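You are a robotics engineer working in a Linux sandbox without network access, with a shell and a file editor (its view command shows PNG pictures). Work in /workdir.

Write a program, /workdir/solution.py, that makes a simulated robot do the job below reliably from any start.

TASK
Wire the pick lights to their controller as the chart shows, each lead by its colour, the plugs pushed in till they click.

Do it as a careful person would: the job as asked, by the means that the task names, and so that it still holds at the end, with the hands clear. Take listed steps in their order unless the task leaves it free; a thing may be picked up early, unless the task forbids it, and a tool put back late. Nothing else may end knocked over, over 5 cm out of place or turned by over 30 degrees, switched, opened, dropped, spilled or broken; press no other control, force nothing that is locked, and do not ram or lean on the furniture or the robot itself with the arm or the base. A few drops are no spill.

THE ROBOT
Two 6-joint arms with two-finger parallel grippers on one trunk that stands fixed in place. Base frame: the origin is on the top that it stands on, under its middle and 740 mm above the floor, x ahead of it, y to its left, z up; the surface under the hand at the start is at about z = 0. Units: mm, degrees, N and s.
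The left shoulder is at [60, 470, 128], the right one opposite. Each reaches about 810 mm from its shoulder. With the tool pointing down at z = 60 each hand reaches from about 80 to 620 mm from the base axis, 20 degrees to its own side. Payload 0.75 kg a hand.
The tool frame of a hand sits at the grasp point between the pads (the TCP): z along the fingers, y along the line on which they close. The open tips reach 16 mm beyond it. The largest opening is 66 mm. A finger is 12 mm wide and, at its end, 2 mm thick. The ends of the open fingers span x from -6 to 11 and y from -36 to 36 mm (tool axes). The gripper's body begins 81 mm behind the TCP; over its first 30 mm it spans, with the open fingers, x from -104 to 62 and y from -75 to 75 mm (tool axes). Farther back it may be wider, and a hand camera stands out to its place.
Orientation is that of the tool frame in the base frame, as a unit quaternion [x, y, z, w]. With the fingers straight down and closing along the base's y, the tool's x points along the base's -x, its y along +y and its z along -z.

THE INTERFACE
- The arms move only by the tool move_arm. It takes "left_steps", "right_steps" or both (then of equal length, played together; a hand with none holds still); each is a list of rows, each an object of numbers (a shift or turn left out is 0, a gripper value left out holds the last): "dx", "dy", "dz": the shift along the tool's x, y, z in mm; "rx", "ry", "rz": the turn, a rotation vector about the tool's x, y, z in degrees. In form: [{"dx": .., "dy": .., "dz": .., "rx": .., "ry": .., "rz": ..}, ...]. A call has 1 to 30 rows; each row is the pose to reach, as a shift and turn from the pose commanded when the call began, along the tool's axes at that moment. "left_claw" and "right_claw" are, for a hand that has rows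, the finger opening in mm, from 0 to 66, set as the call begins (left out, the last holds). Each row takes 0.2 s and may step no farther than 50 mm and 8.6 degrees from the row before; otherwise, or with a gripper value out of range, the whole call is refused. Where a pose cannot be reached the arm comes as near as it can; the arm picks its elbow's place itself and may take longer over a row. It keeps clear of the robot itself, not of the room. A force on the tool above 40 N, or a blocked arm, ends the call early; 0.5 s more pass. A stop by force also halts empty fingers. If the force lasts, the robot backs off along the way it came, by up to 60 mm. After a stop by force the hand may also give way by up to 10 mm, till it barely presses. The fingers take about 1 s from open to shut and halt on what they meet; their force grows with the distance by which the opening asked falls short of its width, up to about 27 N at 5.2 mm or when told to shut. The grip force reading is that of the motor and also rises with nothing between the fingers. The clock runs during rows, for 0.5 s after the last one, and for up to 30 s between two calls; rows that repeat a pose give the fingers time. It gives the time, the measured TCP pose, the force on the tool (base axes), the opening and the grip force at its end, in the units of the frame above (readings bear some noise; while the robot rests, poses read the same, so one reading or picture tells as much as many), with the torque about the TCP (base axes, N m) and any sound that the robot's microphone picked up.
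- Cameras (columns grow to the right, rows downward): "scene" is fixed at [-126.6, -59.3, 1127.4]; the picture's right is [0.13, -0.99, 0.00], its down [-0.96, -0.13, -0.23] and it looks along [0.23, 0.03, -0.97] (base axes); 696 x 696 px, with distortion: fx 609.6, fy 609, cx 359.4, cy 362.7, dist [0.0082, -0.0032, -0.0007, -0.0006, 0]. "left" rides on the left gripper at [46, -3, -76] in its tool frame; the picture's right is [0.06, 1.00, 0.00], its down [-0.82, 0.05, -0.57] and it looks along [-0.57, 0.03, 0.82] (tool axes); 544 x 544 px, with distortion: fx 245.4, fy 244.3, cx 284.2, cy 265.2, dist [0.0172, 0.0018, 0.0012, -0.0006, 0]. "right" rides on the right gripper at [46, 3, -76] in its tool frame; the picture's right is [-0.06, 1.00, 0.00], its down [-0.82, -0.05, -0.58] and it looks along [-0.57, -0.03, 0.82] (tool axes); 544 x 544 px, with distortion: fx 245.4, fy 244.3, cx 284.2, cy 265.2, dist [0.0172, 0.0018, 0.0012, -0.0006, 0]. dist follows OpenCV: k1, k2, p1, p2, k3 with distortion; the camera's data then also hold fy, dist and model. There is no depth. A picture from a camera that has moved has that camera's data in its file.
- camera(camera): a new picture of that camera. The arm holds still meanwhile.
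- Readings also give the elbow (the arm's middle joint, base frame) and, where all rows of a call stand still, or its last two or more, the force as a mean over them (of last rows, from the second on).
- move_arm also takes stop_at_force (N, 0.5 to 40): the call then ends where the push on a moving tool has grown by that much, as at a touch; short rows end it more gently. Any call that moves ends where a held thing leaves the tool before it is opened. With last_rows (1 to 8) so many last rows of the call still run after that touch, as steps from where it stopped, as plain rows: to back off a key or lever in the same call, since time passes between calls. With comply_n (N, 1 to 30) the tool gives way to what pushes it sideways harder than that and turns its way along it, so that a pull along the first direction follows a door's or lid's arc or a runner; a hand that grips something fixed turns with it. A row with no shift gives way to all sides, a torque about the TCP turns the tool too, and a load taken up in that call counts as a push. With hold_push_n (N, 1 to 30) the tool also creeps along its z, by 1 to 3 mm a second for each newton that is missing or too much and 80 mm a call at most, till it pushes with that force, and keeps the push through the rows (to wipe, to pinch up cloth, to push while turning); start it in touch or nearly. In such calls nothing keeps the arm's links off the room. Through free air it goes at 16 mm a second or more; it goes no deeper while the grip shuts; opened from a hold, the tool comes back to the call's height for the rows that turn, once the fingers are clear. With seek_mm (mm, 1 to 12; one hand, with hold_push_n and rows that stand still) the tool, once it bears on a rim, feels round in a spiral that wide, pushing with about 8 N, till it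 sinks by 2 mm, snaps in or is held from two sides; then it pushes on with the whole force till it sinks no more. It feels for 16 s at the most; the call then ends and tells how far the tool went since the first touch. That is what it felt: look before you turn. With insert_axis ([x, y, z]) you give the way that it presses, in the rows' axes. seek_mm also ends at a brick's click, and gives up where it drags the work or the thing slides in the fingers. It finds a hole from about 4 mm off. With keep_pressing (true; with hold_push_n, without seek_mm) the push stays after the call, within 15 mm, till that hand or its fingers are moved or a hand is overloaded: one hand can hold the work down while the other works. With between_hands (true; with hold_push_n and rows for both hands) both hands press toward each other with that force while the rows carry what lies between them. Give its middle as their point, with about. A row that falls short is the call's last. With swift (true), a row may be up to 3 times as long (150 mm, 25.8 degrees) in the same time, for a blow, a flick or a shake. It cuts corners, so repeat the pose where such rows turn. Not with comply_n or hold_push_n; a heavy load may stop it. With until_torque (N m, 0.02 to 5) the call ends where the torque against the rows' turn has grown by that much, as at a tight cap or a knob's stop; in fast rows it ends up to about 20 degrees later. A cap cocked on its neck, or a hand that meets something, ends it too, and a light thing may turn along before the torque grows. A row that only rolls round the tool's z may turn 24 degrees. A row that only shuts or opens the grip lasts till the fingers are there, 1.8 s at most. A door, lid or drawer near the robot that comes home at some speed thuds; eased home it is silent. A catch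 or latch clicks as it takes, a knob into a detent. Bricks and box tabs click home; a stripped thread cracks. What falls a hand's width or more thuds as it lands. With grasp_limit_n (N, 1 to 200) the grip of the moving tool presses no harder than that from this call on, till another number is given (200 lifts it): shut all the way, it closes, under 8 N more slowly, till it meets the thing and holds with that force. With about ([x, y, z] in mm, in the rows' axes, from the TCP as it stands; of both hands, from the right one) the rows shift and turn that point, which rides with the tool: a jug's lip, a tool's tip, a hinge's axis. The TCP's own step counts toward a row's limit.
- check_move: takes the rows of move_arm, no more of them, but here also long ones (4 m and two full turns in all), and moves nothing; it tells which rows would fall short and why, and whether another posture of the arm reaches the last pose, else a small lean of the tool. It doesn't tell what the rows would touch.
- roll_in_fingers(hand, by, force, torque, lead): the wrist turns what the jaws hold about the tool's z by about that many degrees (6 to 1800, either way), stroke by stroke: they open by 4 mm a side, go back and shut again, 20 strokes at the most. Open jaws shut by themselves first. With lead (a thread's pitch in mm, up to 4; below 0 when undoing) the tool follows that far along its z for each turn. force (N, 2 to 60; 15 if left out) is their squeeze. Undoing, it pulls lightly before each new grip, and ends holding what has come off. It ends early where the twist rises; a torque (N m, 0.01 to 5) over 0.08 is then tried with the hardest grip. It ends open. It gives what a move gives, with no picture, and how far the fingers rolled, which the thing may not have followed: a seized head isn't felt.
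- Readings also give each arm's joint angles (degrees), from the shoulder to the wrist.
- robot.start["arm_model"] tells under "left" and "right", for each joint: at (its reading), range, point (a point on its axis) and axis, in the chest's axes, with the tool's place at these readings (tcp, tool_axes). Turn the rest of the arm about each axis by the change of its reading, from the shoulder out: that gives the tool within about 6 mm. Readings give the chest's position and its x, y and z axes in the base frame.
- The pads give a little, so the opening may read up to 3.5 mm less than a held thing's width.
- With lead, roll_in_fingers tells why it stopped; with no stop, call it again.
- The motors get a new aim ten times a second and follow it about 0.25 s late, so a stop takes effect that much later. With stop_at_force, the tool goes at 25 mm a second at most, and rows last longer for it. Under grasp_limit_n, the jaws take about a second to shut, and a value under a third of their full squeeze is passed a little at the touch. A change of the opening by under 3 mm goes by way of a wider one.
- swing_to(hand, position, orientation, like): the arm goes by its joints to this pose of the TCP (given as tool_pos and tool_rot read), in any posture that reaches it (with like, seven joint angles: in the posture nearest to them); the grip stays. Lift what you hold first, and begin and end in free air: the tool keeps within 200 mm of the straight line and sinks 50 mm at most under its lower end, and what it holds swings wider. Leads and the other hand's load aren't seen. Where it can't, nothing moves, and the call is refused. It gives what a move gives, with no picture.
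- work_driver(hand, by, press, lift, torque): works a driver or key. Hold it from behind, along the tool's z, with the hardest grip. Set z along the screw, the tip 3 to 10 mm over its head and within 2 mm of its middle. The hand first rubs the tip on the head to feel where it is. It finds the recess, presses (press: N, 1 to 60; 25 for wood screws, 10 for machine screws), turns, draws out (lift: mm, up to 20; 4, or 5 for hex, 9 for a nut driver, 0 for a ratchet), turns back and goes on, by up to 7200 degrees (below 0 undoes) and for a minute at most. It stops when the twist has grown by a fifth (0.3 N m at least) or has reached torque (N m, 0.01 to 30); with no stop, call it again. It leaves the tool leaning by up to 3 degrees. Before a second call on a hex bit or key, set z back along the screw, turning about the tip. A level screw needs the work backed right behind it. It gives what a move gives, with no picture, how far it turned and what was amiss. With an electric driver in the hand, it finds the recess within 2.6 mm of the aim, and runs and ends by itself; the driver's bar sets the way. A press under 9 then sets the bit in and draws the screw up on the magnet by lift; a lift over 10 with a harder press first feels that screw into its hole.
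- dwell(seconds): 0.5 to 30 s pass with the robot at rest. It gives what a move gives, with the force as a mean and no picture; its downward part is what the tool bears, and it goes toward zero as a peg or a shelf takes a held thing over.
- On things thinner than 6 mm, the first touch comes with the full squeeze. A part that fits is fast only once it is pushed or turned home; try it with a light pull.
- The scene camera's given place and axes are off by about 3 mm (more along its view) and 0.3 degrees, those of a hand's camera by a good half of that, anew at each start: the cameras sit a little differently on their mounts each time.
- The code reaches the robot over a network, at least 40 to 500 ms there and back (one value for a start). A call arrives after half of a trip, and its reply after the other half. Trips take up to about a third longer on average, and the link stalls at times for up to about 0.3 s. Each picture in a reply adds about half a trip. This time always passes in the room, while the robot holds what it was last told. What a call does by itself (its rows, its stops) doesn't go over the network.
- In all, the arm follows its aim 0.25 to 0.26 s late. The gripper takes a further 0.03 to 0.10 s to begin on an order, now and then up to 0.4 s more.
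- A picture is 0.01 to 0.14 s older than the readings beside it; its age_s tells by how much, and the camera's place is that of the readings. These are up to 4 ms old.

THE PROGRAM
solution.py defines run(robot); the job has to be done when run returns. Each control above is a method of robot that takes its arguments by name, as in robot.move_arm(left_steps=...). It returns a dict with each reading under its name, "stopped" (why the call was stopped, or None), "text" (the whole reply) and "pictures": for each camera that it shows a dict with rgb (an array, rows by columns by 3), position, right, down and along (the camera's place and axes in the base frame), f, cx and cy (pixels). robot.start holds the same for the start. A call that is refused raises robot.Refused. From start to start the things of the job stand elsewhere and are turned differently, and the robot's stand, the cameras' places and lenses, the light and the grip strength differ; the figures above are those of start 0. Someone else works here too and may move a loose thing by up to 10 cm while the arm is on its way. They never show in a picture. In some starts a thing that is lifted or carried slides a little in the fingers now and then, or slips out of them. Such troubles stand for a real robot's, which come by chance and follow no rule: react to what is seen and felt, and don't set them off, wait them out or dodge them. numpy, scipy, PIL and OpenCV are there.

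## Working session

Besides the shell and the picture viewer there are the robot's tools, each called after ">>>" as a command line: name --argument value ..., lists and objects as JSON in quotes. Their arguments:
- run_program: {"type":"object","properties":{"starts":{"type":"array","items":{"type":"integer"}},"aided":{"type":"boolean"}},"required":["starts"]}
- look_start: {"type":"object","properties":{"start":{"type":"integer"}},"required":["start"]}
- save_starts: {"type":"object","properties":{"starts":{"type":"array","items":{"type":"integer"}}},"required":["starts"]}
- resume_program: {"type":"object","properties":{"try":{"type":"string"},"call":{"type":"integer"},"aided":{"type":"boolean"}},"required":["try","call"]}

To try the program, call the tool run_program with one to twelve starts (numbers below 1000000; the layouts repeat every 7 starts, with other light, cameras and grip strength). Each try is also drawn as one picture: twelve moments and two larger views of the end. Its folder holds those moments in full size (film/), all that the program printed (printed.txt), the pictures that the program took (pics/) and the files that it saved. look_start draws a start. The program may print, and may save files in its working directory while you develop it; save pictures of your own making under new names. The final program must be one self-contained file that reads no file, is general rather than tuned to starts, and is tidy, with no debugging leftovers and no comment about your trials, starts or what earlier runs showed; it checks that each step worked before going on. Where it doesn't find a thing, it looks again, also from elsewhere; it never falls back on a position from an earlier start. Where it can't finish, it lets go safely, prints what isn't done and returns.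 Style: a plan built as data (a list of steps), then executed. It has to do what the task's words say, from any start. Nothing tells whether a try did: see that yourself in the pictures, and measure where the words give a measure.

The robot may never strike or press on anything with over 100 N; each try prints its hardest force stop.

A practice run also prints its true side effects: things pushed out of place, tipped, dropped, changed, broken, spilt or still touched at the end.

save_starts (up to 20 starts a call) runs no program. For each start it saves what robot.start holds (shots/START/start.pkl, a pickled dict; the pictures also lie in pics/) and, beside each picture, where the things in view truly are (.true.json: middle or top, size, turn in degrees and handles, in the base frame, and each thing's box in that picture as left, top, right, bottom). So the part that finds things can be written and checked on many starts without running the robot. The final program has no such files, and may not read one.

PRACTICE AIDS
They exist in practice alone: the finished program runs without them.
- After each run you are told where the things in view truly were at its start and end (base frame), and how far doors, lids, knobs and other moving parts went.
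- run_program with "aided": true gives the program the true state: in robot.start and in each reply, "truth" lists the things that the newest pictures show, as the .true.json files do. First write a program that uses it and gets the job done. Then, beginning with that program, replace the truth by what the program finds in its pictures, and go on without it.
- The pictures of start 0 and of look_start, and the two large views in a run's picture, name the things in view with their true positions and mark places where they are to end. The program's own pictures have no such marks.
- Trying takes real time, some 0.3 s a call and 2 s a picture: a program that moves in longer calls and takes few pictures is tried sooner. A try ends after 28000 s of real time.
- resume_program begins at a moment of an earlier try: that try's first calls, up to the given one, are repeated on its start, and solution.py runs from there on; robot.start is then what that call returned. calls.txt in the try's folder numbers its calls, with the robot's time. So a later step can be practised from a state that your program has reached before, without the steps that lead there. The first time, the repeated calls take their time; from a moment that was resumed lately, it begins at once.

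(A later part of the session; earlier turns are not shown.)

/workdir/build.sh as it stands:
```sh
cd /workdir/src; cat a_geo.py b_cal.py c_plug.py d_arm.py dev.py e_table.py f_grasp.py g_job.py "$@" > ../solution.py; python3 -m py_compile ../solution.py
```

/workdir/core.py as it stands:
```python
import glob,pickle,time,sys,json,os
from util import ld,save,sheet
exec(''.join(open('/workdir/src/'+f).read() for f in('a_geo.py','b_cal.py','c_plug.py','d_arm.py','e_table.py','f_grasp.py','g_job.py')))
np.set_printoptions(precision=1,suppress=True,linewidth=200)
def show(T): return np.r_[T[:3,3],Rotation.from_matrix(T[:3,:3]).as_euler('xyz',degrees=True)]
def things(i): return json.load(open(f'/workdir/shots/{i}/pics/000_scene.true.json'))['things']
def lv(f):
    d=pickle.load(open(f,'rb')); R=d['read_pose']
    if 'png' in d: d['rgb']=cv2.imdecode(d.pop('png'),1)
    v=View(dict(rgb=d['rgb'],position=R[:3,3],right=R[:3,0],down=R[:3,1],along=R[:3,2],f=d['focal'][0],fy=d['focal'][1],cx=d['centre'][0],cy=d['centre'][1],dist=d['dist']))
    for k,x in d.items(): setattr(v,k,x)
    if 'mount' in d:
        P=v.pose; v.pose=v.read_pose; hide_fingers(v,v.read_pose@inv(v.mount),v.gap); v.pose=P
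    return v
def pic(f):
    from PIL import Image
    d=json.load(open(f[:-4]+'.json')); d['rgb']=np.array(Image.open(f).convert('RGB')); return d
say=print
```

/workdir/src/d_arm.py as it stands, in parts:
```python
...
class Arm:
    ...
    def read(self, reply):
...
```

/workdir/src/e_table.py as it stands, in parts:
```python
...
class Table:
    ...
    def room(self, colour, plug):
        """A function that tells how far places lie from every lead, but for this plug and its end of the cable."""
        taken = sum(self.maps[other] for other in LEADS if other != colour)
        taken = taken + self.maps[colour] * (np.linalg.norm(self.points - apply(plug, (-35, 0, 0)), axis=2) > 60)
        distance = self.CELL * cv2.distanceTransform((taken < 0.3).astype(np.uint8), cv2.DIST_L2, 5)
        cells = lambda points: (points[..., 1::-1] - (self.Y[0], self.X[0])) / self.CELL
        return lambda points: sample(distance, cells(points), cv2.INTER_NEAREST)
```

```bash
cd /workdir/src; cat g_job.py
```

```text
# ---------------------------------------------------------------- the job

Step = namedtuple("Step", "what action arguments tries")

TRAVEL_HEIGHT, CARRY_HEIGHT = 115.0, 72.0
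CROSSING = 110.0  # how far a hand may go past the mast
SLACK = 230.0  # a plug that is taken farther than this from its lead's other plug drags that one along
LOOP_DEPTH = 165.0  # a wired lead lies within this distance of the boxes
SEATED_DEPTH = 11.3  # a plug's nose is at least this deep in its port once it has clicked
# Poses from which a hand looks at the boxes: box (from its own end of the rail), place, heading, lean, roll.
RAIL_LOOKS = [(0, (-70, 0, 100), 0, 8, 0), (0, (-60, -55, 70), 25, 22, 12), (1, (-75, 60, 70), -28, 0, 14),
              (1, (-50, 0, 58), 0, 15, 0), (2, (-75, 55, 75), -25, 20, -14), (2, (-60, 0, 60), 0, 10, 0),
              (2, (-75, -25, 70), 22, 0, 0)]
# Places from which a hand looks at the table, with its leans there.
TABLE_LOOKS = [((135, 175, 205), (12, -15)), ((165, 60, 190), (10, -20)), ((170, 320, 205), (5, -20, -40))]
# Where a plug's tip is aimed, from the middle of its port, try by try.
AIMS = [(0, 0), (0, 0), (0, 0), (0, 1.3), (1.3, 0), (0, -1.3), (-1.3, 0), (0, 0)]


class Job:
    """The steps of the job. Each returns whether its aim is reached, or raises Trouble."""

    def __init__(self, robot):
        self.robot = robot
        self.arms = {hand: Arm(robot, hand, Chain(robot.start, hand)) for hand in HANDS}
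        self.out = set(HANDS)  # the hands that are not parked
        self.table = Table()
        self.wiring = self.calibration = None
        self.held = None  # colour and grasp of the plug in a hand
        self.entered = {}  # the ports that hold a plug, with its colour
        self.clicked, self.home = set(), set()  # those where it clicked; those where it was then seen fully in
        self.failed = []  # the grasps that have missed since the last one that held

    # ------------------------------------------------------------ moving about

    def travel(self, arm, target, height=TRAVEL_HEIGHT, claw=None):
        """Goes up, across in front of the mast, and down to the target."""
        for hand in self.out - {arm.hand}:
            self.park(hand)
        self.out.add(arm.hand)
        first, last = raised(arm.tool, height), raised(target, height)
        way = [between(first, last, share) for share in np.linspace(0, 1, 7)[1:-1]]
        for tool in way:
            while mast_clearance(tool, arm.gap) < 25 and tool[0, 3] < 185:
                tool[0, 3] += 5
            while base_clearance(tool, arm.gap, arm.chain.points[0]) < 8 and tool[2, 3] < 190:
                tool[1, 3] -= 5 * arm.side
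        arm.go(first, *way, last, target, step=40, claw=claw)

    def park(self, hand):
        arm = self.arms[hand]
        if hand in self.out:
            others, self.out = self.out - {hand}, set()
            try:
                self.travel(arm, hand_pose((250, 430 * arm.side, 225)))
            finally:
                self.out |= others
            self.out.discard(hand)
        return True

    def usable(self, hand, tool, opening):
        arm = self.arms[hand]
        return (arm.side * tool[1, 3] > -CROSSING and mast_clearance(tool, opening) > 4
                and base_clearance(tool, opening, arm.chain.points[0]) > 2
                and rail_clearance(tool, opening, self.calibration.rail()) > 2 and arm.reaches(tool))

    # ------------------------------------------------------------ looking

    def overviews(self):
        """Pictures of the rail and the chart: from the scene camera, then from the hands."""
        yield View(self.robot.camera(camera="scene")["pictures"]["scene"])
        for arm, lean in itertools.product(self.arms.values(), (8, 22)):
            self.travel(arm, hand_pose((250, 170 * arm.side, 370), 0, lean, -20 * arm.side), claw=66)
            yield arm.look()

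    def find_chart_and_rail(self):
        buttons = None
        for view in self.overviews():
            buttons = find_buttons(view) if buttons is None else buttons
            self.wiring = None if buttons is None else read_chart(view, buttons)
            if self.wiring:
                self.calibration = Calibration({hand: arm.chain for hand, arm in self.arms.items()}, buttons)
                for arm in self.arms.values():
                    arm.calibration = self.calibration
                say(self.wiring, self.calibration.values[24:])  #DBG
                return True
        return False

    def calibrate(self, hand):
        arm, good = self.arms[hand], 0
        for count, (x, y, z), heading, lean, roll in RAIL_LOOKS:
            box = self.calibration.box(count if hand == "left" else BOXES - 1 - count)
            target = box @ hand_pose((x, y * arm.side, z), heading * arm.side, lean, roll * arm.side)
            self.travel(arm, target, height=0 if good else TRAVEL_HEIGHT, claw=66)
            good += self.calibration.add(arm.look(), search=True)
        say(hand, good, self.calibration.values[self.calibration.ARM[hand]], self.calibration.values[24:])  #DBG
        self.look_at_table(arm, *TABLE_LOOKS[0])
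        return good >= 5

    def look_at_table(self, arm, place, leans):
        poses = [hand_pose(np.multiply(place, (1, arm.side, 1)), 0, lean) for lean in leans]
        self.travel(arm, poses[0], claw=66)
        for index, target in enumerate(poses):
            if index:
                arm.go(target)
            self.table.update(arm.look(), [self.seat(port) for port in self.entered])
        keepmap(self.table)  #DBG

    def loose_plugs(self, colour):
        return self.table.plugs(colour, self.loose_count(colour), self.calibration.rail()[2, 3])

    def loose_count(self, colour):
        return 2 - list(self.entered.values()).count(colour)

    def find_plugs(self, colour):
        """Looks for a lead's loose plugs from one place after another, till all of them are seen."""
        plugs = self.loose_plugs(colour)
        for (place, leans), hand in itertools.product(TABLE_LOOKS, sorted(HANDS, key=lambda hand: hand not in self.out)):
            if len(plugs) < self.loose_count(colour):
                self.look_at_table(self.arms[hand], place, leans)
                plugs = self.loose_plugs(colour)
        if not plugs:
            raise Trouble(f"no loose {colour} plug is in sight")
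        return plugs

    def seat(self, port, depth=NOSE):
        """The pose of a plug whose nose is so deep in a port."""
        return self.calibration.port(port) @ pose((depth - TIP, 0, 0))

    def check_port(self, arm, colour, port):
        """Looks at a port and notes its state; returns how deep its plug is in, or None if it has none."""
        self.travel(arm, pose((-14, 0, 24)) @ Grasp(arm.hand).tool(self.seat(port)), height=CARRY_HEIGHT, claw=40)
        view = arm.look()
        fit = max((fit_plug([view], colour, self.seat(port, depth), (4, 1, 1, 3, 4, 3)) for depth in (NOSE, 6)),
                  key=lambda fit: fit.share)
        depth, *aside = apply(inv(self.calibration.port(port)) @ fit.pose, (TIP, 0, 0))
        say("   in port", port, np.r_[depth, aside], "%.2f" % fit.share, "clicked" if port in self.clicked else "")  #DBG
        self.home.discard(port)
        if fit.share < 0.3 or depth < 1.5 or np.abs(aside).max() > 4:
            self.entered.pop(port, None)
            self.clicked.discard(port)
            return None
        self.entered[port] = colour
        if port in self.clicked and depth > SEATED_DEPTH:
            self.home.add(port)
        return depth

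    # ------------------------------------------------------------ choosing

    def grasps(self, plug, port=None):
        """The grasps that can take this plug, the handiest first; with a port, those that can also plug it in."""
        places = [plug] + ([] if port is None else [self.seat(port)])
        stretch = lambda hand: max(np.linalg.norm(place[:3, 3] - self.arms[hand].chain.points[0]) for place in places)
        for tilt, hand in itertools.product(TILTS, sorted(HANDS, key=stretch)):
            grasp = Grasp(hand, *tilt)
            if (sum(other[:4] == grasp[:4] for other in self.failed) < 2 and (port is None or self.serves(grasp, port))
                    and self.usable(hand, grasp.tool(plug), grasp.opening)):
                yield grasp

    def handy(self, plug):
        return any(abs(grasp.roll) <= 10 for grasp in self.grasps(plug))

    def serves(self, grasp, port):
        return grasp.firm and self.usable(grasp.hand, grasp.carried(self.seat(port)), 2 * BODY[1])

    def in_loop(self, colour, places, margin=0):
        """Which of the places lie where the lead of that colour will lie once it is wired."""
        left, right = (apply(inv(self.calibration.port(port)), places) for port in self.wiring[colour])
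        return (left[..., 0] > -LOOP_DEPTH - margin) & (left[..., 1] < 20 + margin) & (right[..., 1] > -20 - margin)

    def spot(self, colour, plug, grasp, near, port=None, avoid=(), heading=0):
        """A free place next to `near` where this grasp can lay the plug down: within reach of its lead's
        other end, outside the loops of the leads to avoid, and such that it can then go into the port."""
        grid = np.array(list(itertools.product(range(10, 171, 10), range(-400, 401, 10), range(-60, 61, 20))), float)
        places, turns = np.c_[grid[:, :2], np.full(len(grid), self.calibration.rail()[2, 3] + BODY[2])], grid[:, 2]
        ways = np.c_[np.cos(np.radians(turns)), np.sin(np.radians(turns)), 0 * turns]
        room = self.table.room(colour, plug)(places[:, None] + ways[:, None] * np.arange(-24, 25, 6)[:, None]).min(1)
        cost = np.linalg.norm(places - near, axis=1) + np.abs(turns - heading) + 8 * np.maximum(0, 24 - room)
        for other in avoid:
            cost += 1000 * self.in_loop(other, places, 30)
        for other in self.wiring[colour]:
            if other in self.entered:
                cost += 1000 * (np.linalg.norm(places - self.seat(other)[:3, 3], axis=1) > SLACK)
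        arm, fallback = self.arms[grasp.hand], None
        within = (arm.side * places[:, 1] > -CROSSING) & (np.linalg.norm(places, axis=1) > 110)
        for index in np.flatnonzero(within)[np.argsort(cost[within])][:400]:
            place = flat(*places[index], turns[index])
            if self.usable(grasp.hand, grasp.carried(place), 40):
                if port is None or any(self.serves(Grasp(hand), port) and all(
                        self.usable(hand, Grasp(hand).tool(place @ pose(turn=(0, 0, turn))), 60) for turn in (-25, 25))
                        for hand in HANDS):
                    return place
                fallback = place if fallback is None else fallback
        if fallback is None:
            raise Trouble(f"there is no place for the {colour} plug")
        return fallback

    # ------------------------------------------------------------ handling a plug

    def pick(self, colour, plug, grasp):
        """Takes a plug from the table; returns the grasp as it came to be and the plug's pose in the hand."""
        arm, level = self.arms[grasp.hand], self.calibration.rail()[2, 3]
        say("  pick", colour, show(plug), grasp)  #DBG
        self.travel(arm, pose((0, 0, 42)) @ grasp.tool(plug), claw=44)
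        views = [arm.look()]
        self.table.update(views[0], [self.seat(port) for port in self.entered])
        near = [seen for seen in self.loose_plugs(colour) if np.linalg.norm(difference(seen, plug)[:3]) < 25]
        fits = [fit_plug(views, colour, guess, (5, 5, 1.5, 5, 5, 12)) for guess in near + [plug]]
        fit = max(fits, key=lambda fit: fit.share)
        say("   hover", show(fit.pose), "%.2f" % fit.share)  #DBG
        if fit.share < 0.35:
            raise Trouble(f"the {colour} plug is no longer where it was seen")
        grasp = free_pinch(views[0], fit.pose, grasp, self.failed)
        if not self.usable(grasp.hand, grasp.tool(fit.pose), grasp.opening):
            grasp = next((free_pinch(views[0], fit.pose, other, self.failed) for other in self.grasps(fit.pose)
                          if other.hand == grasp.hand), None)
            if grasp is None:
                raise Trouble(f"the {colour} plug is out of this hand's reach")
        self.failed.append(grasp)
        arm.go(grasp.tool(fit.pose @ pose((-10, 0, 14))), step=12, claw=grasp.opening, hold=1)
        views.append(arm.look())
        fit = fit_plug(views, colour, flat(*fit.pose[:2, 3], level + BODY[2], heading_of(fit.pose)), (5, 5, 1.5, 5, 5, 5))
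        say("   near", show(fit.pose), "%.2f" % fit.share, grasp)  #DBG
        if fit.share < 0.35:
            raise Trouble(f"the {colour} plug has moved")
        arm.go(grasp.tool(fit.pose @ pose((0, 0, 5))), grasp.tool(fit.pose), step=4)
        arm.grip(0)
        if not (4 if grasp.back > BODY[0] else 11) < arm.gap < 17.5:
            raise Trouble(f"the fingers did not close on the {colour} plug")
        self.held, self.failed = (colour, grasp), []
        in_hand = inv(arm.tool) @ fit.pose
        in_hand[1, 3] = 0
        in_hand[:3, :3] = (inv(grasp.carried(fit.pose)) @ flat(0, 0, 0, heading_of(fit.pose)))[:3, :3]
        arm.go(pose(fit.pose[:3, :3] @ (-6, 0, 0) + (0, 0, 28)) @ arm.tool, step=12)
        return grasp, self.see_in_hand(arm, arm.look(), colour, in_hand)

    def see_in_hand(self, arm, view, colour, in_hand):
        """The held plug's pose in the tool's frame, or None where the picture does not show it well."""
        if arm.gap < 4:
            raise Trouble(f"the {colour} plug has slipped out of the fingers")
        fit = fit_plug([view], colour, view.tool @ in_hand, (4, 3, 4, 2, 8, 3))
        say("   in hand", show(inv(view.tool @ in_hand) @ fit.pose), "tips", apply(inv(fit.pose) @ view.tool, FINGER_TIP), "%.2f" % fit.share)  #DBG
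        return inv(view.tool) @ fit.pose if fit.share > 0.35 else None

    def lay_down(self, place):
        _, grasp = self.held
        arm, target = self.arms[grasp.hand], grasp._replace(rise=grasp.rise + 1).carried(place)
        say("  lay down", show(place))  #DBG
        self.travel(arm, pose((0, 0, 15)) @ target, height=CARRY_HEIGHT)
        arm.go(target, step=5)
        self.release(arm)

    def release(self, arm):
        self.held = None
        arm.grip(26)
        arm.go(pose((0, 0, 25)) @ arm.tool, step=12)

    def can_insert(self, arm, in_hand, port):
        if in_hand is None:
            return False
        back, _, height = apply(inv(in_hand), FINGER_TIP)
        return -12.5 < back < 2 and height < -0.5 and self.usable(arm.hand, self.seat(port) @ inv(in_hand), arm.gap)

    def push(self, arm, in_hand, port, forces, aim=(0, 0)):
        """Pushes the plug into its port harder and harder till it clicks; returns where its tip has come."""
        mouth = self.calibration.port(port)
        tip = lambda: apply(inv(mouth) @ arm.tool @ in_hand, (TIP, 0, 0))
        for force in forces:
            if not arm.clicked:
                depth = min(tip()[0] + 1.5, NOSE)
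                arm.press(self.seat(port, depth) @ pose((0, *aim)) @ inv(in_hand), mouth, force)
                say("      tip", tip())  #DBG
        if arm.clicked:
            self.clicked.add(port)
        return tip()

    def insert(self, arm, colour, in_hand, port):
        """Brings the held plug's nose into the port and pushes; returns whether it went in."""
        at = lambda depth, aim=(0, 0): self.seat(port, depth) @ pose((0, *aim)) @ inv(in_hand)
        self.travel(arm, at(-30), height=CARRY_HEIGHT)
        correction = np.zeros(2)
        for aim in AIMS:
            arm.go(at(-15, correction), step=5)
            view = arm.look()
            self.calibration.add(view)
            in_hand = self.see_in_hand(arm, view, colour, in_hand)
            if not self.can_insert(arm, in_hand, port):
                break
            arm.clicked = False
            arm.go(at(-10, aim + correction), at(1.5, aim + correction), step=3)
            touch = self.push(arm, in_hand, port, ())
            say("   touch", port, aim, correction, touch)  #DBG
            if self.push(arm, in_hand, port, (5, 7, 9), aim + correction / 2)[0] > 3:
                self.entered[port] = colour
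                self.push(arm, in_hand, port, range(11, 24, 2), aim)
                arm.press(arm.tool, self.seat(port), 0)
                self.release(arm)
                return True
            correction = np.clip(correction + 0.7 * (aim - touch[1:]), -3, 3)
            arm.press(pose(-4 * self.seat(port)[:3, 0]) @ arm.tool, self.seat(port), -1)
        arm.go(pose(-15 * self.seat(port)[:3, 0]) @ arm.tool, step=8)
        return False

    def shove(self, arm, port, depth):
        """Pushes home a plug that is in its port, with the fingers on its boot and against the back of its body."""
        grasp, plug = Grasp(arm.hand, lean=20, back=BODY[0] + 7, opening=22, rise=0), self.seat(port, depth)
        arm.go(grasp.tool(plug @ pose((-10, 0, 16))), step=12, claw=grasp.opening, hold=1)
        arm.go(grasp.tool(plug), step=4)
        arm.grip(0)
        arm.clicked = False
        self.push(arm, inv(arm.tool) @ plug, port, range(10, 31, 3))
        arm.press(arm.tool, plug, 0)
        self.release(arm)

    def let_go(self):
        """After trouble: lays down what a hand still holds, opens it and lifts it clear."""
        for hand in list(self.out):
            arm = self.arms[hand]
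            here = flat(*arm.tool[:3, 3])
            in_port = any(np.linalg.norm(difference(self.seat(port), here)[:3]) < 25 for port in self.entered)
            if self.held and self.held[1].hand == hand and arm.gap > 4 and not in_port:
                colour, grasp = self.held
                arm.go(pose((-20 * (here[0, 3] > 150), 0, 0)) @ arm.tool, step=8)
                self.lay_down(self.spot(colour, here, grasp, here[:3, 3]))
            elif here[2, 3] < TRAVEL_HEIGHT:
                self.release(arm)

    def move(self, colour, plug, near, via=None, **wishes):
        """Carries a plug to a free spot, by way of a given place if there is one."""
        grasp = next(self.grasps(plug), None)
        if grasp is None:
            self.failed = []
            raise Trouble(f"no hand can take the {colour} plug")
        grasp, _ = self.pick(colour, plug, grasp)
        if via is not None:
            arm = self.arms[grasp.hand]
            via = flat(via[0], arm.side * np.clip(arm.side * via[1], 20 - CROSSING, 290), 0)
            self.travel(arm, raised(grasp.carried(via), CARRY_HEIGHT - 15), height=CARRY_HEIGHT - 15)
        self.lay_down(self.spot(colour, plug, grasp, near, **wishes))

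    def plug_in(self, colour, plug, grasp, port):
        """Takes a plug and pushes it into the port; one that sits badly in the hand is laid down again."""
        grasp, in_hand = self.pick(colour, plug, grasp)
        arm = self.arms[grasp.hand]
        if grasp.firm and self.can_insert(arm, in_hand, port) and self.insert(arm, colour, in_hand, port):
            self.check_port(arm, colour, port)
        else:
            self.lay_down(self.spot(colour, plug, grasp, self.front(port), port))

    # ------------------------------------------------------------ the steps for a lead

    def front(self, port):
        return self.seat(port, -65)[:3, 3] * (1, 1, 0)

    def nearest_arm(self, port):
        return self.arms[HANDS[int(self.seat(port)[1, 3] < 0)]]

    def make_room(self, colour, earlier):
        """Moves the loose plugs of other leads from where this lead is going to lie, one in each go."""
        self.look_at_table(self.nearest_arm(self.wiring[colour][0]), *TABLE_LOOKS[0])
        for other in LEADS:
            for plug in self.loose_plugs(other):
                if other != colour and self.in_loop(colour, plug[:3, 3]):
                    with self.table.changing(other):
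                        self.move(other, plug, plug[:3, 3], avoid=earlier[other] + (colour,))
                    return False
        return True

    def may_go_first(self, port, other_plug, other_port):
        """Whether a port can be served while its lead's other plug still lies loose."""
        away = other_plug[:3, 3] - self.seat(port)[:3, 3]
        return (away[1] * (port - other_port) > 30 and np.linalg.norm(away) < SLACK + 80
                and (np.linalg.norm(away) > SLACK + 25 or self.handy(other_plug)))

    def advance(self, colour, ports):
        """Plugs in one of a lead's loose plugs or, where none can go in as they lie, lays one better."""
        pairs = list(zip(self.find_plugs(colour), ports))
        if sum(self.front(port)[1] - plug[1, 3] for plug, port in pairs) < 0:
            pairs.reverse()  # the plug that goes ahead comes first
        for (plug, port), other in zip(pairs, pairs[::-1]):
            grasp = next(self.grasps(plug, port), None)
            if grasp and (len(pairs) == 1 or self.may_go_first(port, *other)):
                return self.plug_in(colour, plug, grasp, port)
        handy = [pair for pair in pairs if self.handy(pair[0])]
        if len(pairs) == 2 and len(handy) == 1:
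            (plug, port), (stuck, _) = sorted(pairs, key=lambda pair: pair is not handy[0])
            side = np.sign(plug[1, 3] - stuck[1, 3])
            return self.move(colour, plug, self.front(port) + (0, 60 * side, 0),
                             via=(150, stuck[1, 3] + side * (SLACK + 85)), port=port)
        plug, port = pairs[0]
        if np.linalg.norm(self.front(port) - plug[:3, 3]) < 120 and next(self.grasps(plug, port), None):
            return self.move(colour, pairs[-1][0], self.front(pairs[-1][1]), port=pairs[-1][1])
        ahead = self.front(port)[1] - pairs[-1][0][1, 3]
        heading = 60 * np.sign(ahead) if len(pairs) == 2 and abs(ahead) > SLACK else 0
        return self.move(colour, plug, self.front(port), port=port, heading=heading)

    def wire(self, colour):
        """One go at a lead."""
        ports = [port for port in self.wiring[colour] if port not in self.home]
        begun = [port for port in ports if port in self.entered]
        if begun:
            arm = self.nearest_arm(begun[0])
            depth = self.check_port(arm, colour, begun[0])
            if depth is not None and begun[0] not in self.home:
                self.shove(arm, begun[0], depth)
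                self.check_port(arm, colour, begun[0])
        elif ports:
            with self.table.changing(colour):
                self.advance(colour, ports)
        return self.home.issuperset(self.wiring[colour])

    def inspect(self, colour):
        """Looks at both ends of a lead once more, and mends what is amiss."""
        for port in self.wiring[colour][::-1]:
            self.check_port(self.nearest_arm(port), colour, port)
        return self.wire(colour)

    def wiring_plan(self):
        """The steps for all leads. A lead is wired once no loose plug lies in its place, and a long way is
        gone late, when the leads that it crosses are fast."""
        plugs = {colour: self.loose_plugs(colour) for colour in LEADS}
        ways = {colour: sum(abs(self.front(port)[1] - plug[1, 3]) + 2 * SLACK * (not self.handy(plug))
                            for plug, port in zip(plugs[colour], self.wiring[colour])) for colour in LEADS}
        order = min(itertools.permutations(LEADS), key=lambda order: sum(
            sum(self.in_loop(first, plug[:3, 3]) for plug in plugs[later]) + ways[first] / 400
            for first, later in itertools.combinations(order, 2)))
        earlier = {colour: order[:order.index(colour)] for colour in order}
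        plan = []
        for colour in order:
            plan += [Step(f"make room for the {colour} lead", self.make_room, (colour, earlier), 6),
                     Step(f"plug in both ends of the {colour} lead", self.wire, (colour,), 14)]
        return plan + [Step(f"find the {colour} lead in its two ports", self.inspect, (colour,), 6)
                       for colour in sorted(LEADS, key=self.wiring.get, reverse=True)]


def carry_out(job, plan):
    """Runs each step till it has worked or its tries are used up; returns the steps that are not done."""
    undone = []
    for step in plan:
        say("STEP", step.what)  #DBG
        for _ in range(step.tries):
            try:
                if step.action(*step.arguments):
                    break
            except (Trouble, job.robot.Refused) as trouble:
                say("TROUBLE", trouble)  #DBG
                limit(job)  #DBG
                with contextlib.suppress(Trouble, job.robot.Refused):
                    job.let_go()
        else:
            undone.append(step)
    return undone


def run(robot):
    job = Job(robot)
    parking = [Step(f"park the {hand} hand", job.park, (hand,), 3) for hand in HANDS]
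    preparation = parking + [Step("find the chart and the boxes", job.find_chart_and_rail, (), 2)]
    calibration = [Step(f"measure the boxes with the {hand} hand", job.calibrate, (hand,), 3) for hand in HANDS[::-1]]
    undone = carry_out(job, preparation) or carry_out(job, calibration)
    if undone:
        print("Not done: no lead is wired.")
    else:
        undone = carry_out(job, job.wiring_plan())
    undone += carry_out(job, parking)
    for step in undone:
        print(f"Not done: {step.what}.")
    if not undone:
        print("All four leads are wired as the chart shows; every plug has clicked.")
    summary(job)  #DBG
```

```bash
cd /workdir/src; python3 - <<'E'
s=open('e_table.py').read()
s=s.replace("distance = self.CELL * cv2.distanceTransform((taken < 0.3).astype(np.uint8), cv2.DIST_L2, 5)","distance = self.CELL * cv2.distanceTransform((taken < 0.3).astype(np.uint8), cv2.DIST_L2, 5).clip(0, 999)")
open('e_table.py','w').write(s)
E
cd ..; sh build.sh; cat lg.sh vs.py
```

```text
sed 's/Grasp(hand=//; s/turn=//; s/lean=//; s/roll=//; s/back=//; s/opening=//; s/rise=//; s/  */ /g; s/\[ /[/g; s/ \]/]/g; s/\. / /g; s/\.\]/]/g' | cut -c1-${1:-170}
from core import *
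run=sys.argv[1]; ims=[]; S=float(os.environ.get('S',0.7))
for n in sys.argv[2:]:
    if n[0]=='m': im=cv2.imread(f'runs/{run}/map{int(n[1:]):03d}.png')[...,::-1]; im=cv2.resize(im,(int(544*S),int(544*S*im.shape[0]/im.shape[1]))); im=np.vstack([im,np.zeros((int(544*S)-im.shape[0],im.shape[1],3),np.uint8)])
    else: im=cv2.resize(lv(f'runs/{run}/v{int(n):03d}.pkl').rgb[::-1,::-1],(int(544*S),)*2,interpolation=cv2.INTER_AREA if S<1 else 2)
    im=im.copy(); cv2.putText(im,n,(5,20),0,0.7,(255,255,0),2); ims.append(im)
c=min(len(ims),int(os.environ.get('C',4)))
while len(ims)%c: ims.append(ims[0]*0)
save('s',np.vstack([np.hstack(ims[i:i+c]) for i in range(0,len(ims),c)]))
```

>>> run_program --starts '[1,2,3,4,5,6]'

```text
start 1: the program ran to its end; ended at 572 s after 391 calls; force stops 0; side effects: none; picture: runs/011_start1/film.png
truly, at the start (base frame, mm): red lead middle [113.0, -224.0, 3.0]; red plug middle [207.0, -185.0, 7.0], turned -94.0 degrees; red plug middle [201.0, -275.0, 7.0], turned -94.0 degrees; green lead middle [66.0, 87.0, 3.0]; green plug middle [168.0, 97.0, 7.0], turned -111.0 degrees; green plug middle [135.0, 13.0, 7.0], turned -111.0 degrees; blue lead middle [69.0, 258.0, 3.0]; blue plug middle [170.0, 275.0, 7.0], turned -107.0 degrees; blue plug middle [143.0, 189.0, 7.0], turned -107.0 degrees; yellow lead middle [16.0, -290.0, 4.0]; yellow plug middle [113.0, -257.0, 7.0], turned -97.0 degrees; yellow plug middle [102.0, -346.0, 7.0], turned -97.0 degrees; clip box middle [180.0, 600.0, 9.0], turned -95.0 degrees
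truly, at the end (base frame, mm): red lead middle [138.0, 43.0, 16.0]; red plug middle [222.0, 114.0, 34.0], turned -90.0 degrees; red plug middle [222.0, -4.0, 33.0], turned -90.0 degrees; green lead middle [134.0, 219.0, 17.0]; green plug middle [222.0, 274.0, 34.0], turned -89.0 degrees; green plug middle [222.0, 166.0, 33.0], turned -90.0 degrees; blue lead middle [135.0, -112.0, 18.0]; blue plug middle [222.0, -56.0, 34.0], turned -90.0 degrees; blue plug middle [221.0, -174.0, 34.0], turned -90.0 degrees; yellow lead middle [134.0, -280.0, 17.0]; yellow plug middle [222.0, -226.0, 33.0], turned -90.0 degrees; yellow plug middle [222.0, -334.0, 33.0], turned -90.0 degrees; clip box middle [180.0, 600.0, 9.0], turned -95.0 degrees; soap box middle [50.0, 600.0, 9.0], turned -86.0 degrees; teal mailer right inner wall middle [88.0, 706.0, 2.0], turned to 0.0 degrees (shut 90.0, open 0.0); wiring chart middle [405.0, 75.0, 131.0], turned -86.0 degrees
truly, parts that move: teal mailer right inner wall turns from 90 (shut) to 0 (open) degrees: 0 at the start, 0 to 0 on the way, 0 at the end
All four leads are wired as the chart shows; every plug has clicked.
picks 14 touches 11 shoves 0 troubles 0 views 117

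start 2: the program ran to its end; ended at 547 s after 359 calls; force stops 0; side effects: none; picture: runs/011_start2/film.png
truly, at the start (base frame, mm): red lead middle [35.0, -101.0, 3.0]; red plug middle [113.0, -36.0, 7.0], turned -77.0 degrees; red plug middle [134.0, -124.0, 7.0], turned -77.0 degrees; green lead middle [96.0, 133.0, 3.0]; green plug middle [197.0, 148.0, 7.0], turned -108.0 degrees; green plug middle [170.0, 62.0, 7.0], turned -108.0 degrees; blue lead middle [84.0, 243.0, 3.0]; blue plug middle [176.0, 286.0, 7.0], turned -91.0 degrees; blue plug middle [175.0, 196.0, 7.0], turned -91.0 degrees; yellow lead middle [40.0, -272.0, 3.0]; yellow plug middle [133.0, -231.0, 7.0], turned -93.0 degrees; yellow plug middle [130.0, -321.0, 7.0], turned -93.0 degrees; wiring chart middle [483.0, -22.0, 131.0], turned -96.0 degrees
truly, at the end (base frame, mm): red lead middle [135.0, 55.0, 18.0]; red plug middle [222.0, 114.0, 34.0], turned -90.0 degrees; red plug middle [222.0, -4.0, 33.0], turned -90.0 degrees; green lead middle [134.0, 220.0, 18.0]; green plug middle [222.0, 274.0, 34.0], turned -90.0 degrees; green plug middle [222.0, 166.0, 34.0], turned -90.0 degrees; blue lead middle [135.0, -113.0, 17.0]; blue plug middle [221.0, -56.0, 34.0], turned -90.0 degrees; blue plug middle [222.0, -174.0, 33.0], turned -90.0 degrees; yellow lead middle [133.0, -280.0, 17.0]; yellow plug middle [222.0, -226.0, 33.0], turned -90.0 degrees; yellow plug middle [222.0, -334.0, 33.0], turned -89.0 degrees; clip box middle [180.0, 600.0, 9.0], turned -95.0 degrees; soap box middle [50.0, 600.0, 9.0], turned -86.0 degrees; teal mailer right inner wall middle [88.0, 706.0, 2.0], turned to 0.0 degrees (shut 90.0, open 0.0); teal mailer right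 wall top middle [88.0, 740.0, 2.0], turned to 0.0 degrees (shut 90.0, open 0.0)
truly, parts that move: teal mailer right inner wall turns from 90 (shut) to 0 (open) degrees: 0 at the start, 0 to 0 on the way, 0 at the end; teal mailer right wall top turns from 90 (shut) to 0 (open) degrees: 0 at the start, 0 to 0 on the way, 0 at the end
All four leads are wired as the chart shows; every plug has clicked.
picks 12 touches 12 shoves 0 troubles 0 views 106

start 3: the program ran to its end; ended at 1087 s after 651 calls; force stops 0; side effects: none; picture: runs/011_start3/film.png
truly, at the start (base frame, mm): red lead middle [78.0, -148.0, 3.0]; red plug middle [146.0, -72.0, 7.0], turned -67.0 degrees; red plug middle [180.0, -155.0, 7.0], turned -67.0 degrees; green lead middle [107.0, 125.0, 6.0]; green plug middle [207.0, 106.0, 7.0], turned -129.0 degrees; green plug middle [150.0, 36.0, 7.0], turned -129.0 degrees; blue lead middle [-3.0, 117.0, 3.0]; blue plug middle [75.0, 184.0, 7.0], turned -76.0 degrees; blue plug middle [97.0, 96.0, 7.0], turned -76.0 degrees; yellow lead middle [14.0, -294.0, 3.0]; yellow plug middle [77.0, -220.0, 7.0], turned -68.0 degrees; yellow plug middle [116.0, -287.0, 7.0], turned -60.0 degrees; wiring chart middle [459.0, -146.0, 131.0], turned -99.0 degrees
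truly, at the end (base frame, mm): red lead middle [135.0, 54.0, 17.0]; red plug middle [222.0, 114.0, 34.0], turned -90.0 degrees; red plug middle [222.0, -4.0, 34.0], turned -90.0 degrees; green lead middle [136.0, 215.0, 18.0]; green plug middle [223.0, 274.0, 34.0], turned -90.0 degrees; green plug middle [222.0, 166.0, 33.0], turned -90.0 degrees; blue lead middle [134.0, -115.0, 17.0]; blue plug middle [222.0, -56.0, 34.0], turned -90.0 degrees; blue plug middle [222.0, -174.0, 34.0], turned -90.0 degrees; yellow lead middle [133.0, -280.0, 18.0]; yellow plug middle [222.0, -226.0, 34.0], turned -90.0 degrees; yellow plug middle [222.0, -334.0, 34.0], turned -91.0 degrees; clip box middle [180.0, 600.0, 9.0], turned -95.0 degrees; soap box middle [50.0, 600.0, 9.0], turned -86.0 degrees; wiring chart middle [459.0, -146.0, 131.0], turned -99.0 degrees; teal mailer right inner wall middle [88.0, 706.0, 2.0], turned to 0.0 degrees (shut 90.0, open 0.0)
truly, parts that move: teal mailer right inner wall turns from 90 (shut) to 0 (open) degrees: 0 at the start, 0 to 0 on the way, 0 at the end
Not done: plug in both ends of the yellow lead.
Not done: find the yellow lead in its two ports.
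picks 11 touches 9 shoves 24 troubles 0 views 144

start 4: the program ran to its end; ended at 484 s after 333 calls; force stops 0; side effects: none; picture: runs/011_start4/film.png
truly, at the start (base frame, mm): red lead middle [70.0, -100.0, 3.0]; red plug middle [141.0, -28.0, 7.0], turned -71.0 degrees; red plug middle [171.0, -113.0, 7.0], turned -71.0 degrees; green lead middle [20.0, 125.0, 3.0]; green plug middle [117.0, 156.0, 7.0], turned -99.0 degrees; green plug middle [103.0, 67.0, 7.0], turned -99.0 degrees; blue lead middle [-74.0, 190.0, 3.0]; blue plug middle [13.0, 243.0, 7.0], turned -85.0 degrees; blue plug middle [21.0, 153.0, 7.0], turned -85.0 degrees; yellow lead middle [-24.0, -237.0, 3.0]; yellow plug middle [78.0, -242.0, 7.0], turned -119.0 degrees; yellow plug middle [35.0, -321.0, 7.0], turned -119.0 degrees; wiring chart middle [428.0, 67.0, 131.0], turned -91.0 degrees
truly, at the end (base frame, mm): red lead middle [135.0, 55.0, 17.0]; red plug middle [222.0, 114.0, 34.0], turned -90.0 degrees; red plug middle [222.0, -4.0, 34.0], turned -90.0 degrees; green lead middle [134.0, 220.0, 18.0]; green plug middle [222.0, 274.0, 34.0], turned -90.0 degrees; green plug middle [223.0, 166.0, 34.0], turned -90.0 degrees; blue lead middle [135.0, -116.0, 18.0]; blue plug middle [222.0, -56.0, 34.0], turned -90.0 degrees; blue plug middle [222.0, -174.0, 34.0], turned -90.0 degrees; yellow lead middle [133.0, -278.0, 18.0]; yellow plug middle [222.0, -226.0, 33.0], turned -90.0 degrees; yellow plug middle [222.0, -334.0, 33.0], turned -90.0 degrees; clip box middle [180.0, 600.0, 9.0], turned -95.0 degrees; soap box middle [50.0, 600.0, 9.0], turned -86.0 degrees; teal mailer right inner wall middle [88.0, 706.0, 2.0], turned to 0.0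 degrees (shut 90.0, open 0.0); teal mailer right wall top middle [88.0, 740.0, 2.0], turned to 0.0 degrees (shut 90.0, open 0.0)
truly, parts that move: teal mailer right inner wall turns from 90 (shut) to 0 (open) degrees: 0 at the start, 0 to 0 on the way, 0 at the end; teal mailer right wall top turns from 90 (shut) to 0 (open) degrees: 0 at the start, 0 to 0 on the way, 0 at the end
All four leads are wired as the chart shows; every plug has clicked.
picks 12 touches 8 shoves 0 troubles 1 views 102

start 5: the program ran to its end; ended at 507 s after 327 calls; force stops 0; side effects: none; picture: runs/011_start5/film.png
truly, at the start (base frame, mm): red lead middle [79.0, -115.0, 3.0]; red plug middle [181.0, -124.0, 7.0], turned -121.0 degrees; red plug middle [135.0, -201.0, 7.0], turned -121.0 degrees; green lead middle [35.0, 101.0, 3.0]; green plug middle [141.0, 107.0, 7.0], turned -118.0 degrees; green plug middle [99.0, 27.0, 7.0], turned -118.0 degrees; blue lead middle [-28.0, 185.0, 3.0]; blue plug middle [60.0, 237.0, 7.0], turned -85.0 degrees; blue plug middle [67.0, 147.0, 7.0], turned -85.0 degrees; yellow lead middle [8.0, -302.0, 3.0]; yellow plug middle [97.0, -253.0, 7.0], turned -88.0 degrees; yellow plug middle [101.0, -343.0, 7.0], turned -88.0 degrees; wiring chart middle [438.0, -130.0, 131.0], turned -77.0 degrees; clip box middle [180.0, 600.0, 9.0], turned -95.0 degrees; soap box middle [50.0, 600.0, 9.0], turned -86.0 degrees
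truly, at the end (base frame, mm): red lead middle [134.0, 55.0, 18.0]; red plug middle [222.0, 114.0, 34.0], turned -90.0 degrees; red plug middle [222.0, -4.0, 34.0], turned -90.0 degrees; green lead middle [135.0, 212.0, 17.0]; green plug middle [222.0, 274.0, 34.0], turned -90.0 degrees; green plug middle [222.0, 166.0, 33.0], turned -90.0 degrees; blue lead middle [135.0, -115.0, 19.0]; blue plug middle [222.0, -56.0, 34.0], turned -90.0 degrees; blue plug middle [222.0, -174.0, 34.0], turned -90.0 degrees; yellow lead middle [134.0, -279.0, 17.0]; yellow plug middle [222.0, -226.0, 33.0], turned -90.0 degrees; yellow plug middle [222.0, -334.0, 33.0], turned -90.0 degrees; clip box middle [180.0, 600.0, 9.0], turned -95.0 degrees; soap box middle [50.0, 600.0, 9.0], turned -86.0 degrees; wiring chart middle [438.0, -130.0, 131.0], turned -77.0 degrees
All four leads are wired as the chart shows; every plug has clicked.
picks 11 touches 9 shoves 0 troubles 0 views 98

start 6: the program ran to its end; ended at 521 s after 337 calls; force stops 0; side effects: none; picture: runs/011_start6/film.png
truly, at the start (base frame, mm): red lead middle [31.0, -179.0, 3.0]; red plug middle [94.0, -98.0, 7.0], turned -64.0 degrees; red plug middle [133.0, -179.0, 7.0], turned -64.0 degrees; green lead middle [95.0, 37.0, 3.0]; green plug middle [193.0, 65.0, 7.0], turned -100.0 degrees; green plug middle [177.0, -23.0, 7.0], turned -100.0 degrees; blue lead middle [-41.0, 154.0, 3.0]; blue plug middle [5.0, 245.0, 7.0], turned -53.0 degrees; blue plug middle [59.0, 173.0, 7.0], turned -53.0 degrees; yellow lead middle [35.0, -293.0, 3.0]; yellow plug middle [131.0, -257.0, 7.0], turned -96.0 degrees; yellow plug middle [122.0, -347.0, 7.0], turned -96.0 degrees;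 wiring chart middle [449.0, -29.0, 131.0], turned -102.0 degrees
truly, at the end (base frame, mm): red lead middle [135.0, 54.0, 17.0]; red plug middle [222.0, 114.0, 33.0], turned -90.0 degrees; red plug middle [222.0, -4.0, 33.0], turned -90.0 degrees; green lead middle [134.0, 220.0, 18.0]; green plug middle [222.0, 274.0, 34.0], turned -90.0 degrees; green plug middle [222.0, 166.0, 34.0], turned -90.0 degrees; blue lead middle [134.0, -115.0, 17.0]; blue plug middle [222.0, -56.0, 33.0], turned -90.0 degrees; blue plug middle [222.0, -174.0, 33.0], turned -90.0 degrees; yellow lead middle [134.0, -280.0, 17.0]; yellow plug middle [222.0, -226.0, 33.0], turned -90.0 degrees; yellow plug middle [222.0, -334.0, 33.0], turned -90.0 degrees; clip box middle [180.0, 600.0, 9.0], turned -95.0 degrees; soap box middle [50.0, 600.0, 9.0], turned -86.0 degrees; teal mailer right inner wall middle [88.0, 706.0, 2.0], turned to 0.0 degrees (shut 90.0, open 0.0); teal mailer right wall top middle [88.0, 740.0, 2.0], turned to 0.0 degrees (shut 90.0, open 0.0)
truly, parts that move: teal mailer right inner wall turns from 90 (shut) to 0 (open) degrees: 0 at the start, 0 to 0 on the way, 0 at the end; teal mailer right wall top turns from 90 (shut) to 0 (open) degrees: 0 at the start, 0 to 0 on the way, 0 at the end
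All four leads are wired as the chart shows; every plug has clicked.
picks 12 touches 8 shoves 0 troubles 0 views 103
```

```bash
cd /workdir; grep -n "STEP\|in port\|TROUBLE\|touch" runs/011_start3/log.txt | head -70 | sh lg.sh
```

```text
1:STEP park the left hand
3:STEP park the right hand
5:STEP find the chart and the boxes
7:STEP measure the boxes with the right hand
27:STEP measure the boxes with the left hand
56:STEP make room for the yellow lead
70:STEP plug in both ends of the yellow lead
92: touch 8 (0, 0) [0 0] [0.8 0 -0.1]
106: in port 8 [11.8 0.1 0] 0.80 clicked
130: touch 7 (0, 0) [0 0] [0.1 0.9 -0.5]
156: in port 7 [12.2 0.1 -0.4] 0.75 
159: in port 7 [12.2 -0.1 -0.2] 0.84 
182: in port 7 [12.8 0.4 -0.5] 0.84 
185: in port 7 [12.2 0 -0.1] 0.84 
208: in port 7 [12.4 0.4 -0.5] 0.84 
211: in port 7 [12.4 0.2 -0.4] 0.84 
234: in port 7 [12.2 1 0.1] 0.86 
237: in port 7 [12.1 0.5 -1.1] 0.79 
260: in port 7 [12.3 0.1 -0.6] 0.86 
263: in port 7 [12.5 0.4 -0.2] 0.80 
286: in port 7 [12.1 0.2 -0.5] 0.86 
289: in port 7 [12.3 0.3 -0.6] 0.79 
312: in port 7 [12.2 0.3 -0.5] 0.84 
315: in port 7 [12.3 0.5 -0.7] 0.86 
338: in port 7 [12 0.4 -0.4] 0.75 
341: in port 7 [12.3 0.4 -0.2] 0.79 
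364: in port 7 [12.1 0.2 -0.4] 0.88 
367: in port 7 [11.6 -0.2 1.4] 0.82 
390: in port 7 [12.3 0.3 -0.7] 0.86 
393: in port 7 [12.4 0.4 -0.8] 0.86 
416: in port 7 [12.1 0.3 -0.8] 0.86 
419: in port 7 [11.8 -0.2 -0] 0.84 
442: in port 7 [12.2 0.3 -0.4] 0.82 
445: in port 7 [12.4 0.5 -0.6] 0.86 
468: in port 7 [12.2 0.4 -0.3] 0.84 
469:STEP make room for the green lead
510:STEP plug in both ends of the green lead
532: touch 1 (0, 0) [0 0] [0.7 -2.4 -0.2]
544: touch 1 (0, 0) [1.7 0.2] [0.6 0.8 -0.5]
558: in port 1 [12.6 0.1 -0.6] 0.71 clicked
582: touch 2 (0, 0) [0 0] [0.4 -1.5 -0.4]
596: in port 2 [13.1 0.7 -0.1] 0.79 clicked
597:STEP make room for the red lead
633:STEP plug in both ends of the red lead
655: touch 3 (0, 0) [0 0] [0.7 -1.4 -0.3]
669: in port 3 [12.6 0.3 0.1] 0.75 clicked
694: touch 4 (0, 0) [0 0] [0.5 -0.3 0.5]
708: in port 4 [13.8 0.2 -0.3] 0.89 clicked
709:STEP make room for the blue lead
716:STEP plug in both ends of the blue lead
764: touch 5 (0, 0) [0 0] [0.5 0.3 -0.7]
780: in port 5 [13.7 -0 0.1] 0.80 clicked
805: touch 6 (0, 0) [0 0] [1.3 1 -0.1]
819: in port 6 [11.8 -0.6 1.2] 0.79 clicked
820:STEP find the yellow lead in its two ports
823: in port 8 [11.9 0.1 -0.4] 0.89 clicked
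826: in port 7 [12.2 0.3 -0.3] 0.88 
829: in port 7 [11.9 0.6 -0] 0.79 
852: in port 7 [12.7 0.5 -0.3] 0.80 
855: in port 8 [12.1 0 -0.6] 0.80 clicked
858: in port 7 [12.4 0.3 -0.5] 0.91 
861: in port 7 [12.1 0.6 -0] 0.88 
884: in port 7 [12.3 0.5 -0.1] 0.82 
887: in port 8 [11.9 -0 -0.5] 0.86 clicked
890: in port 7 [12.4 0.3 -0.3] 0.86 
893: in port 7 [12.6 0.4 -0.8] 0.79 
916: in port 7 [12.3 0.2 -0.2] 0.84 
919: in port 8 [11.7 -0.2 -0.2] 0.84 clicked
922: in port 7 [12.5 0.3 0.5] 0.88 
925: in port 7 [12.8 0.3 -0.5] 0.80 
```

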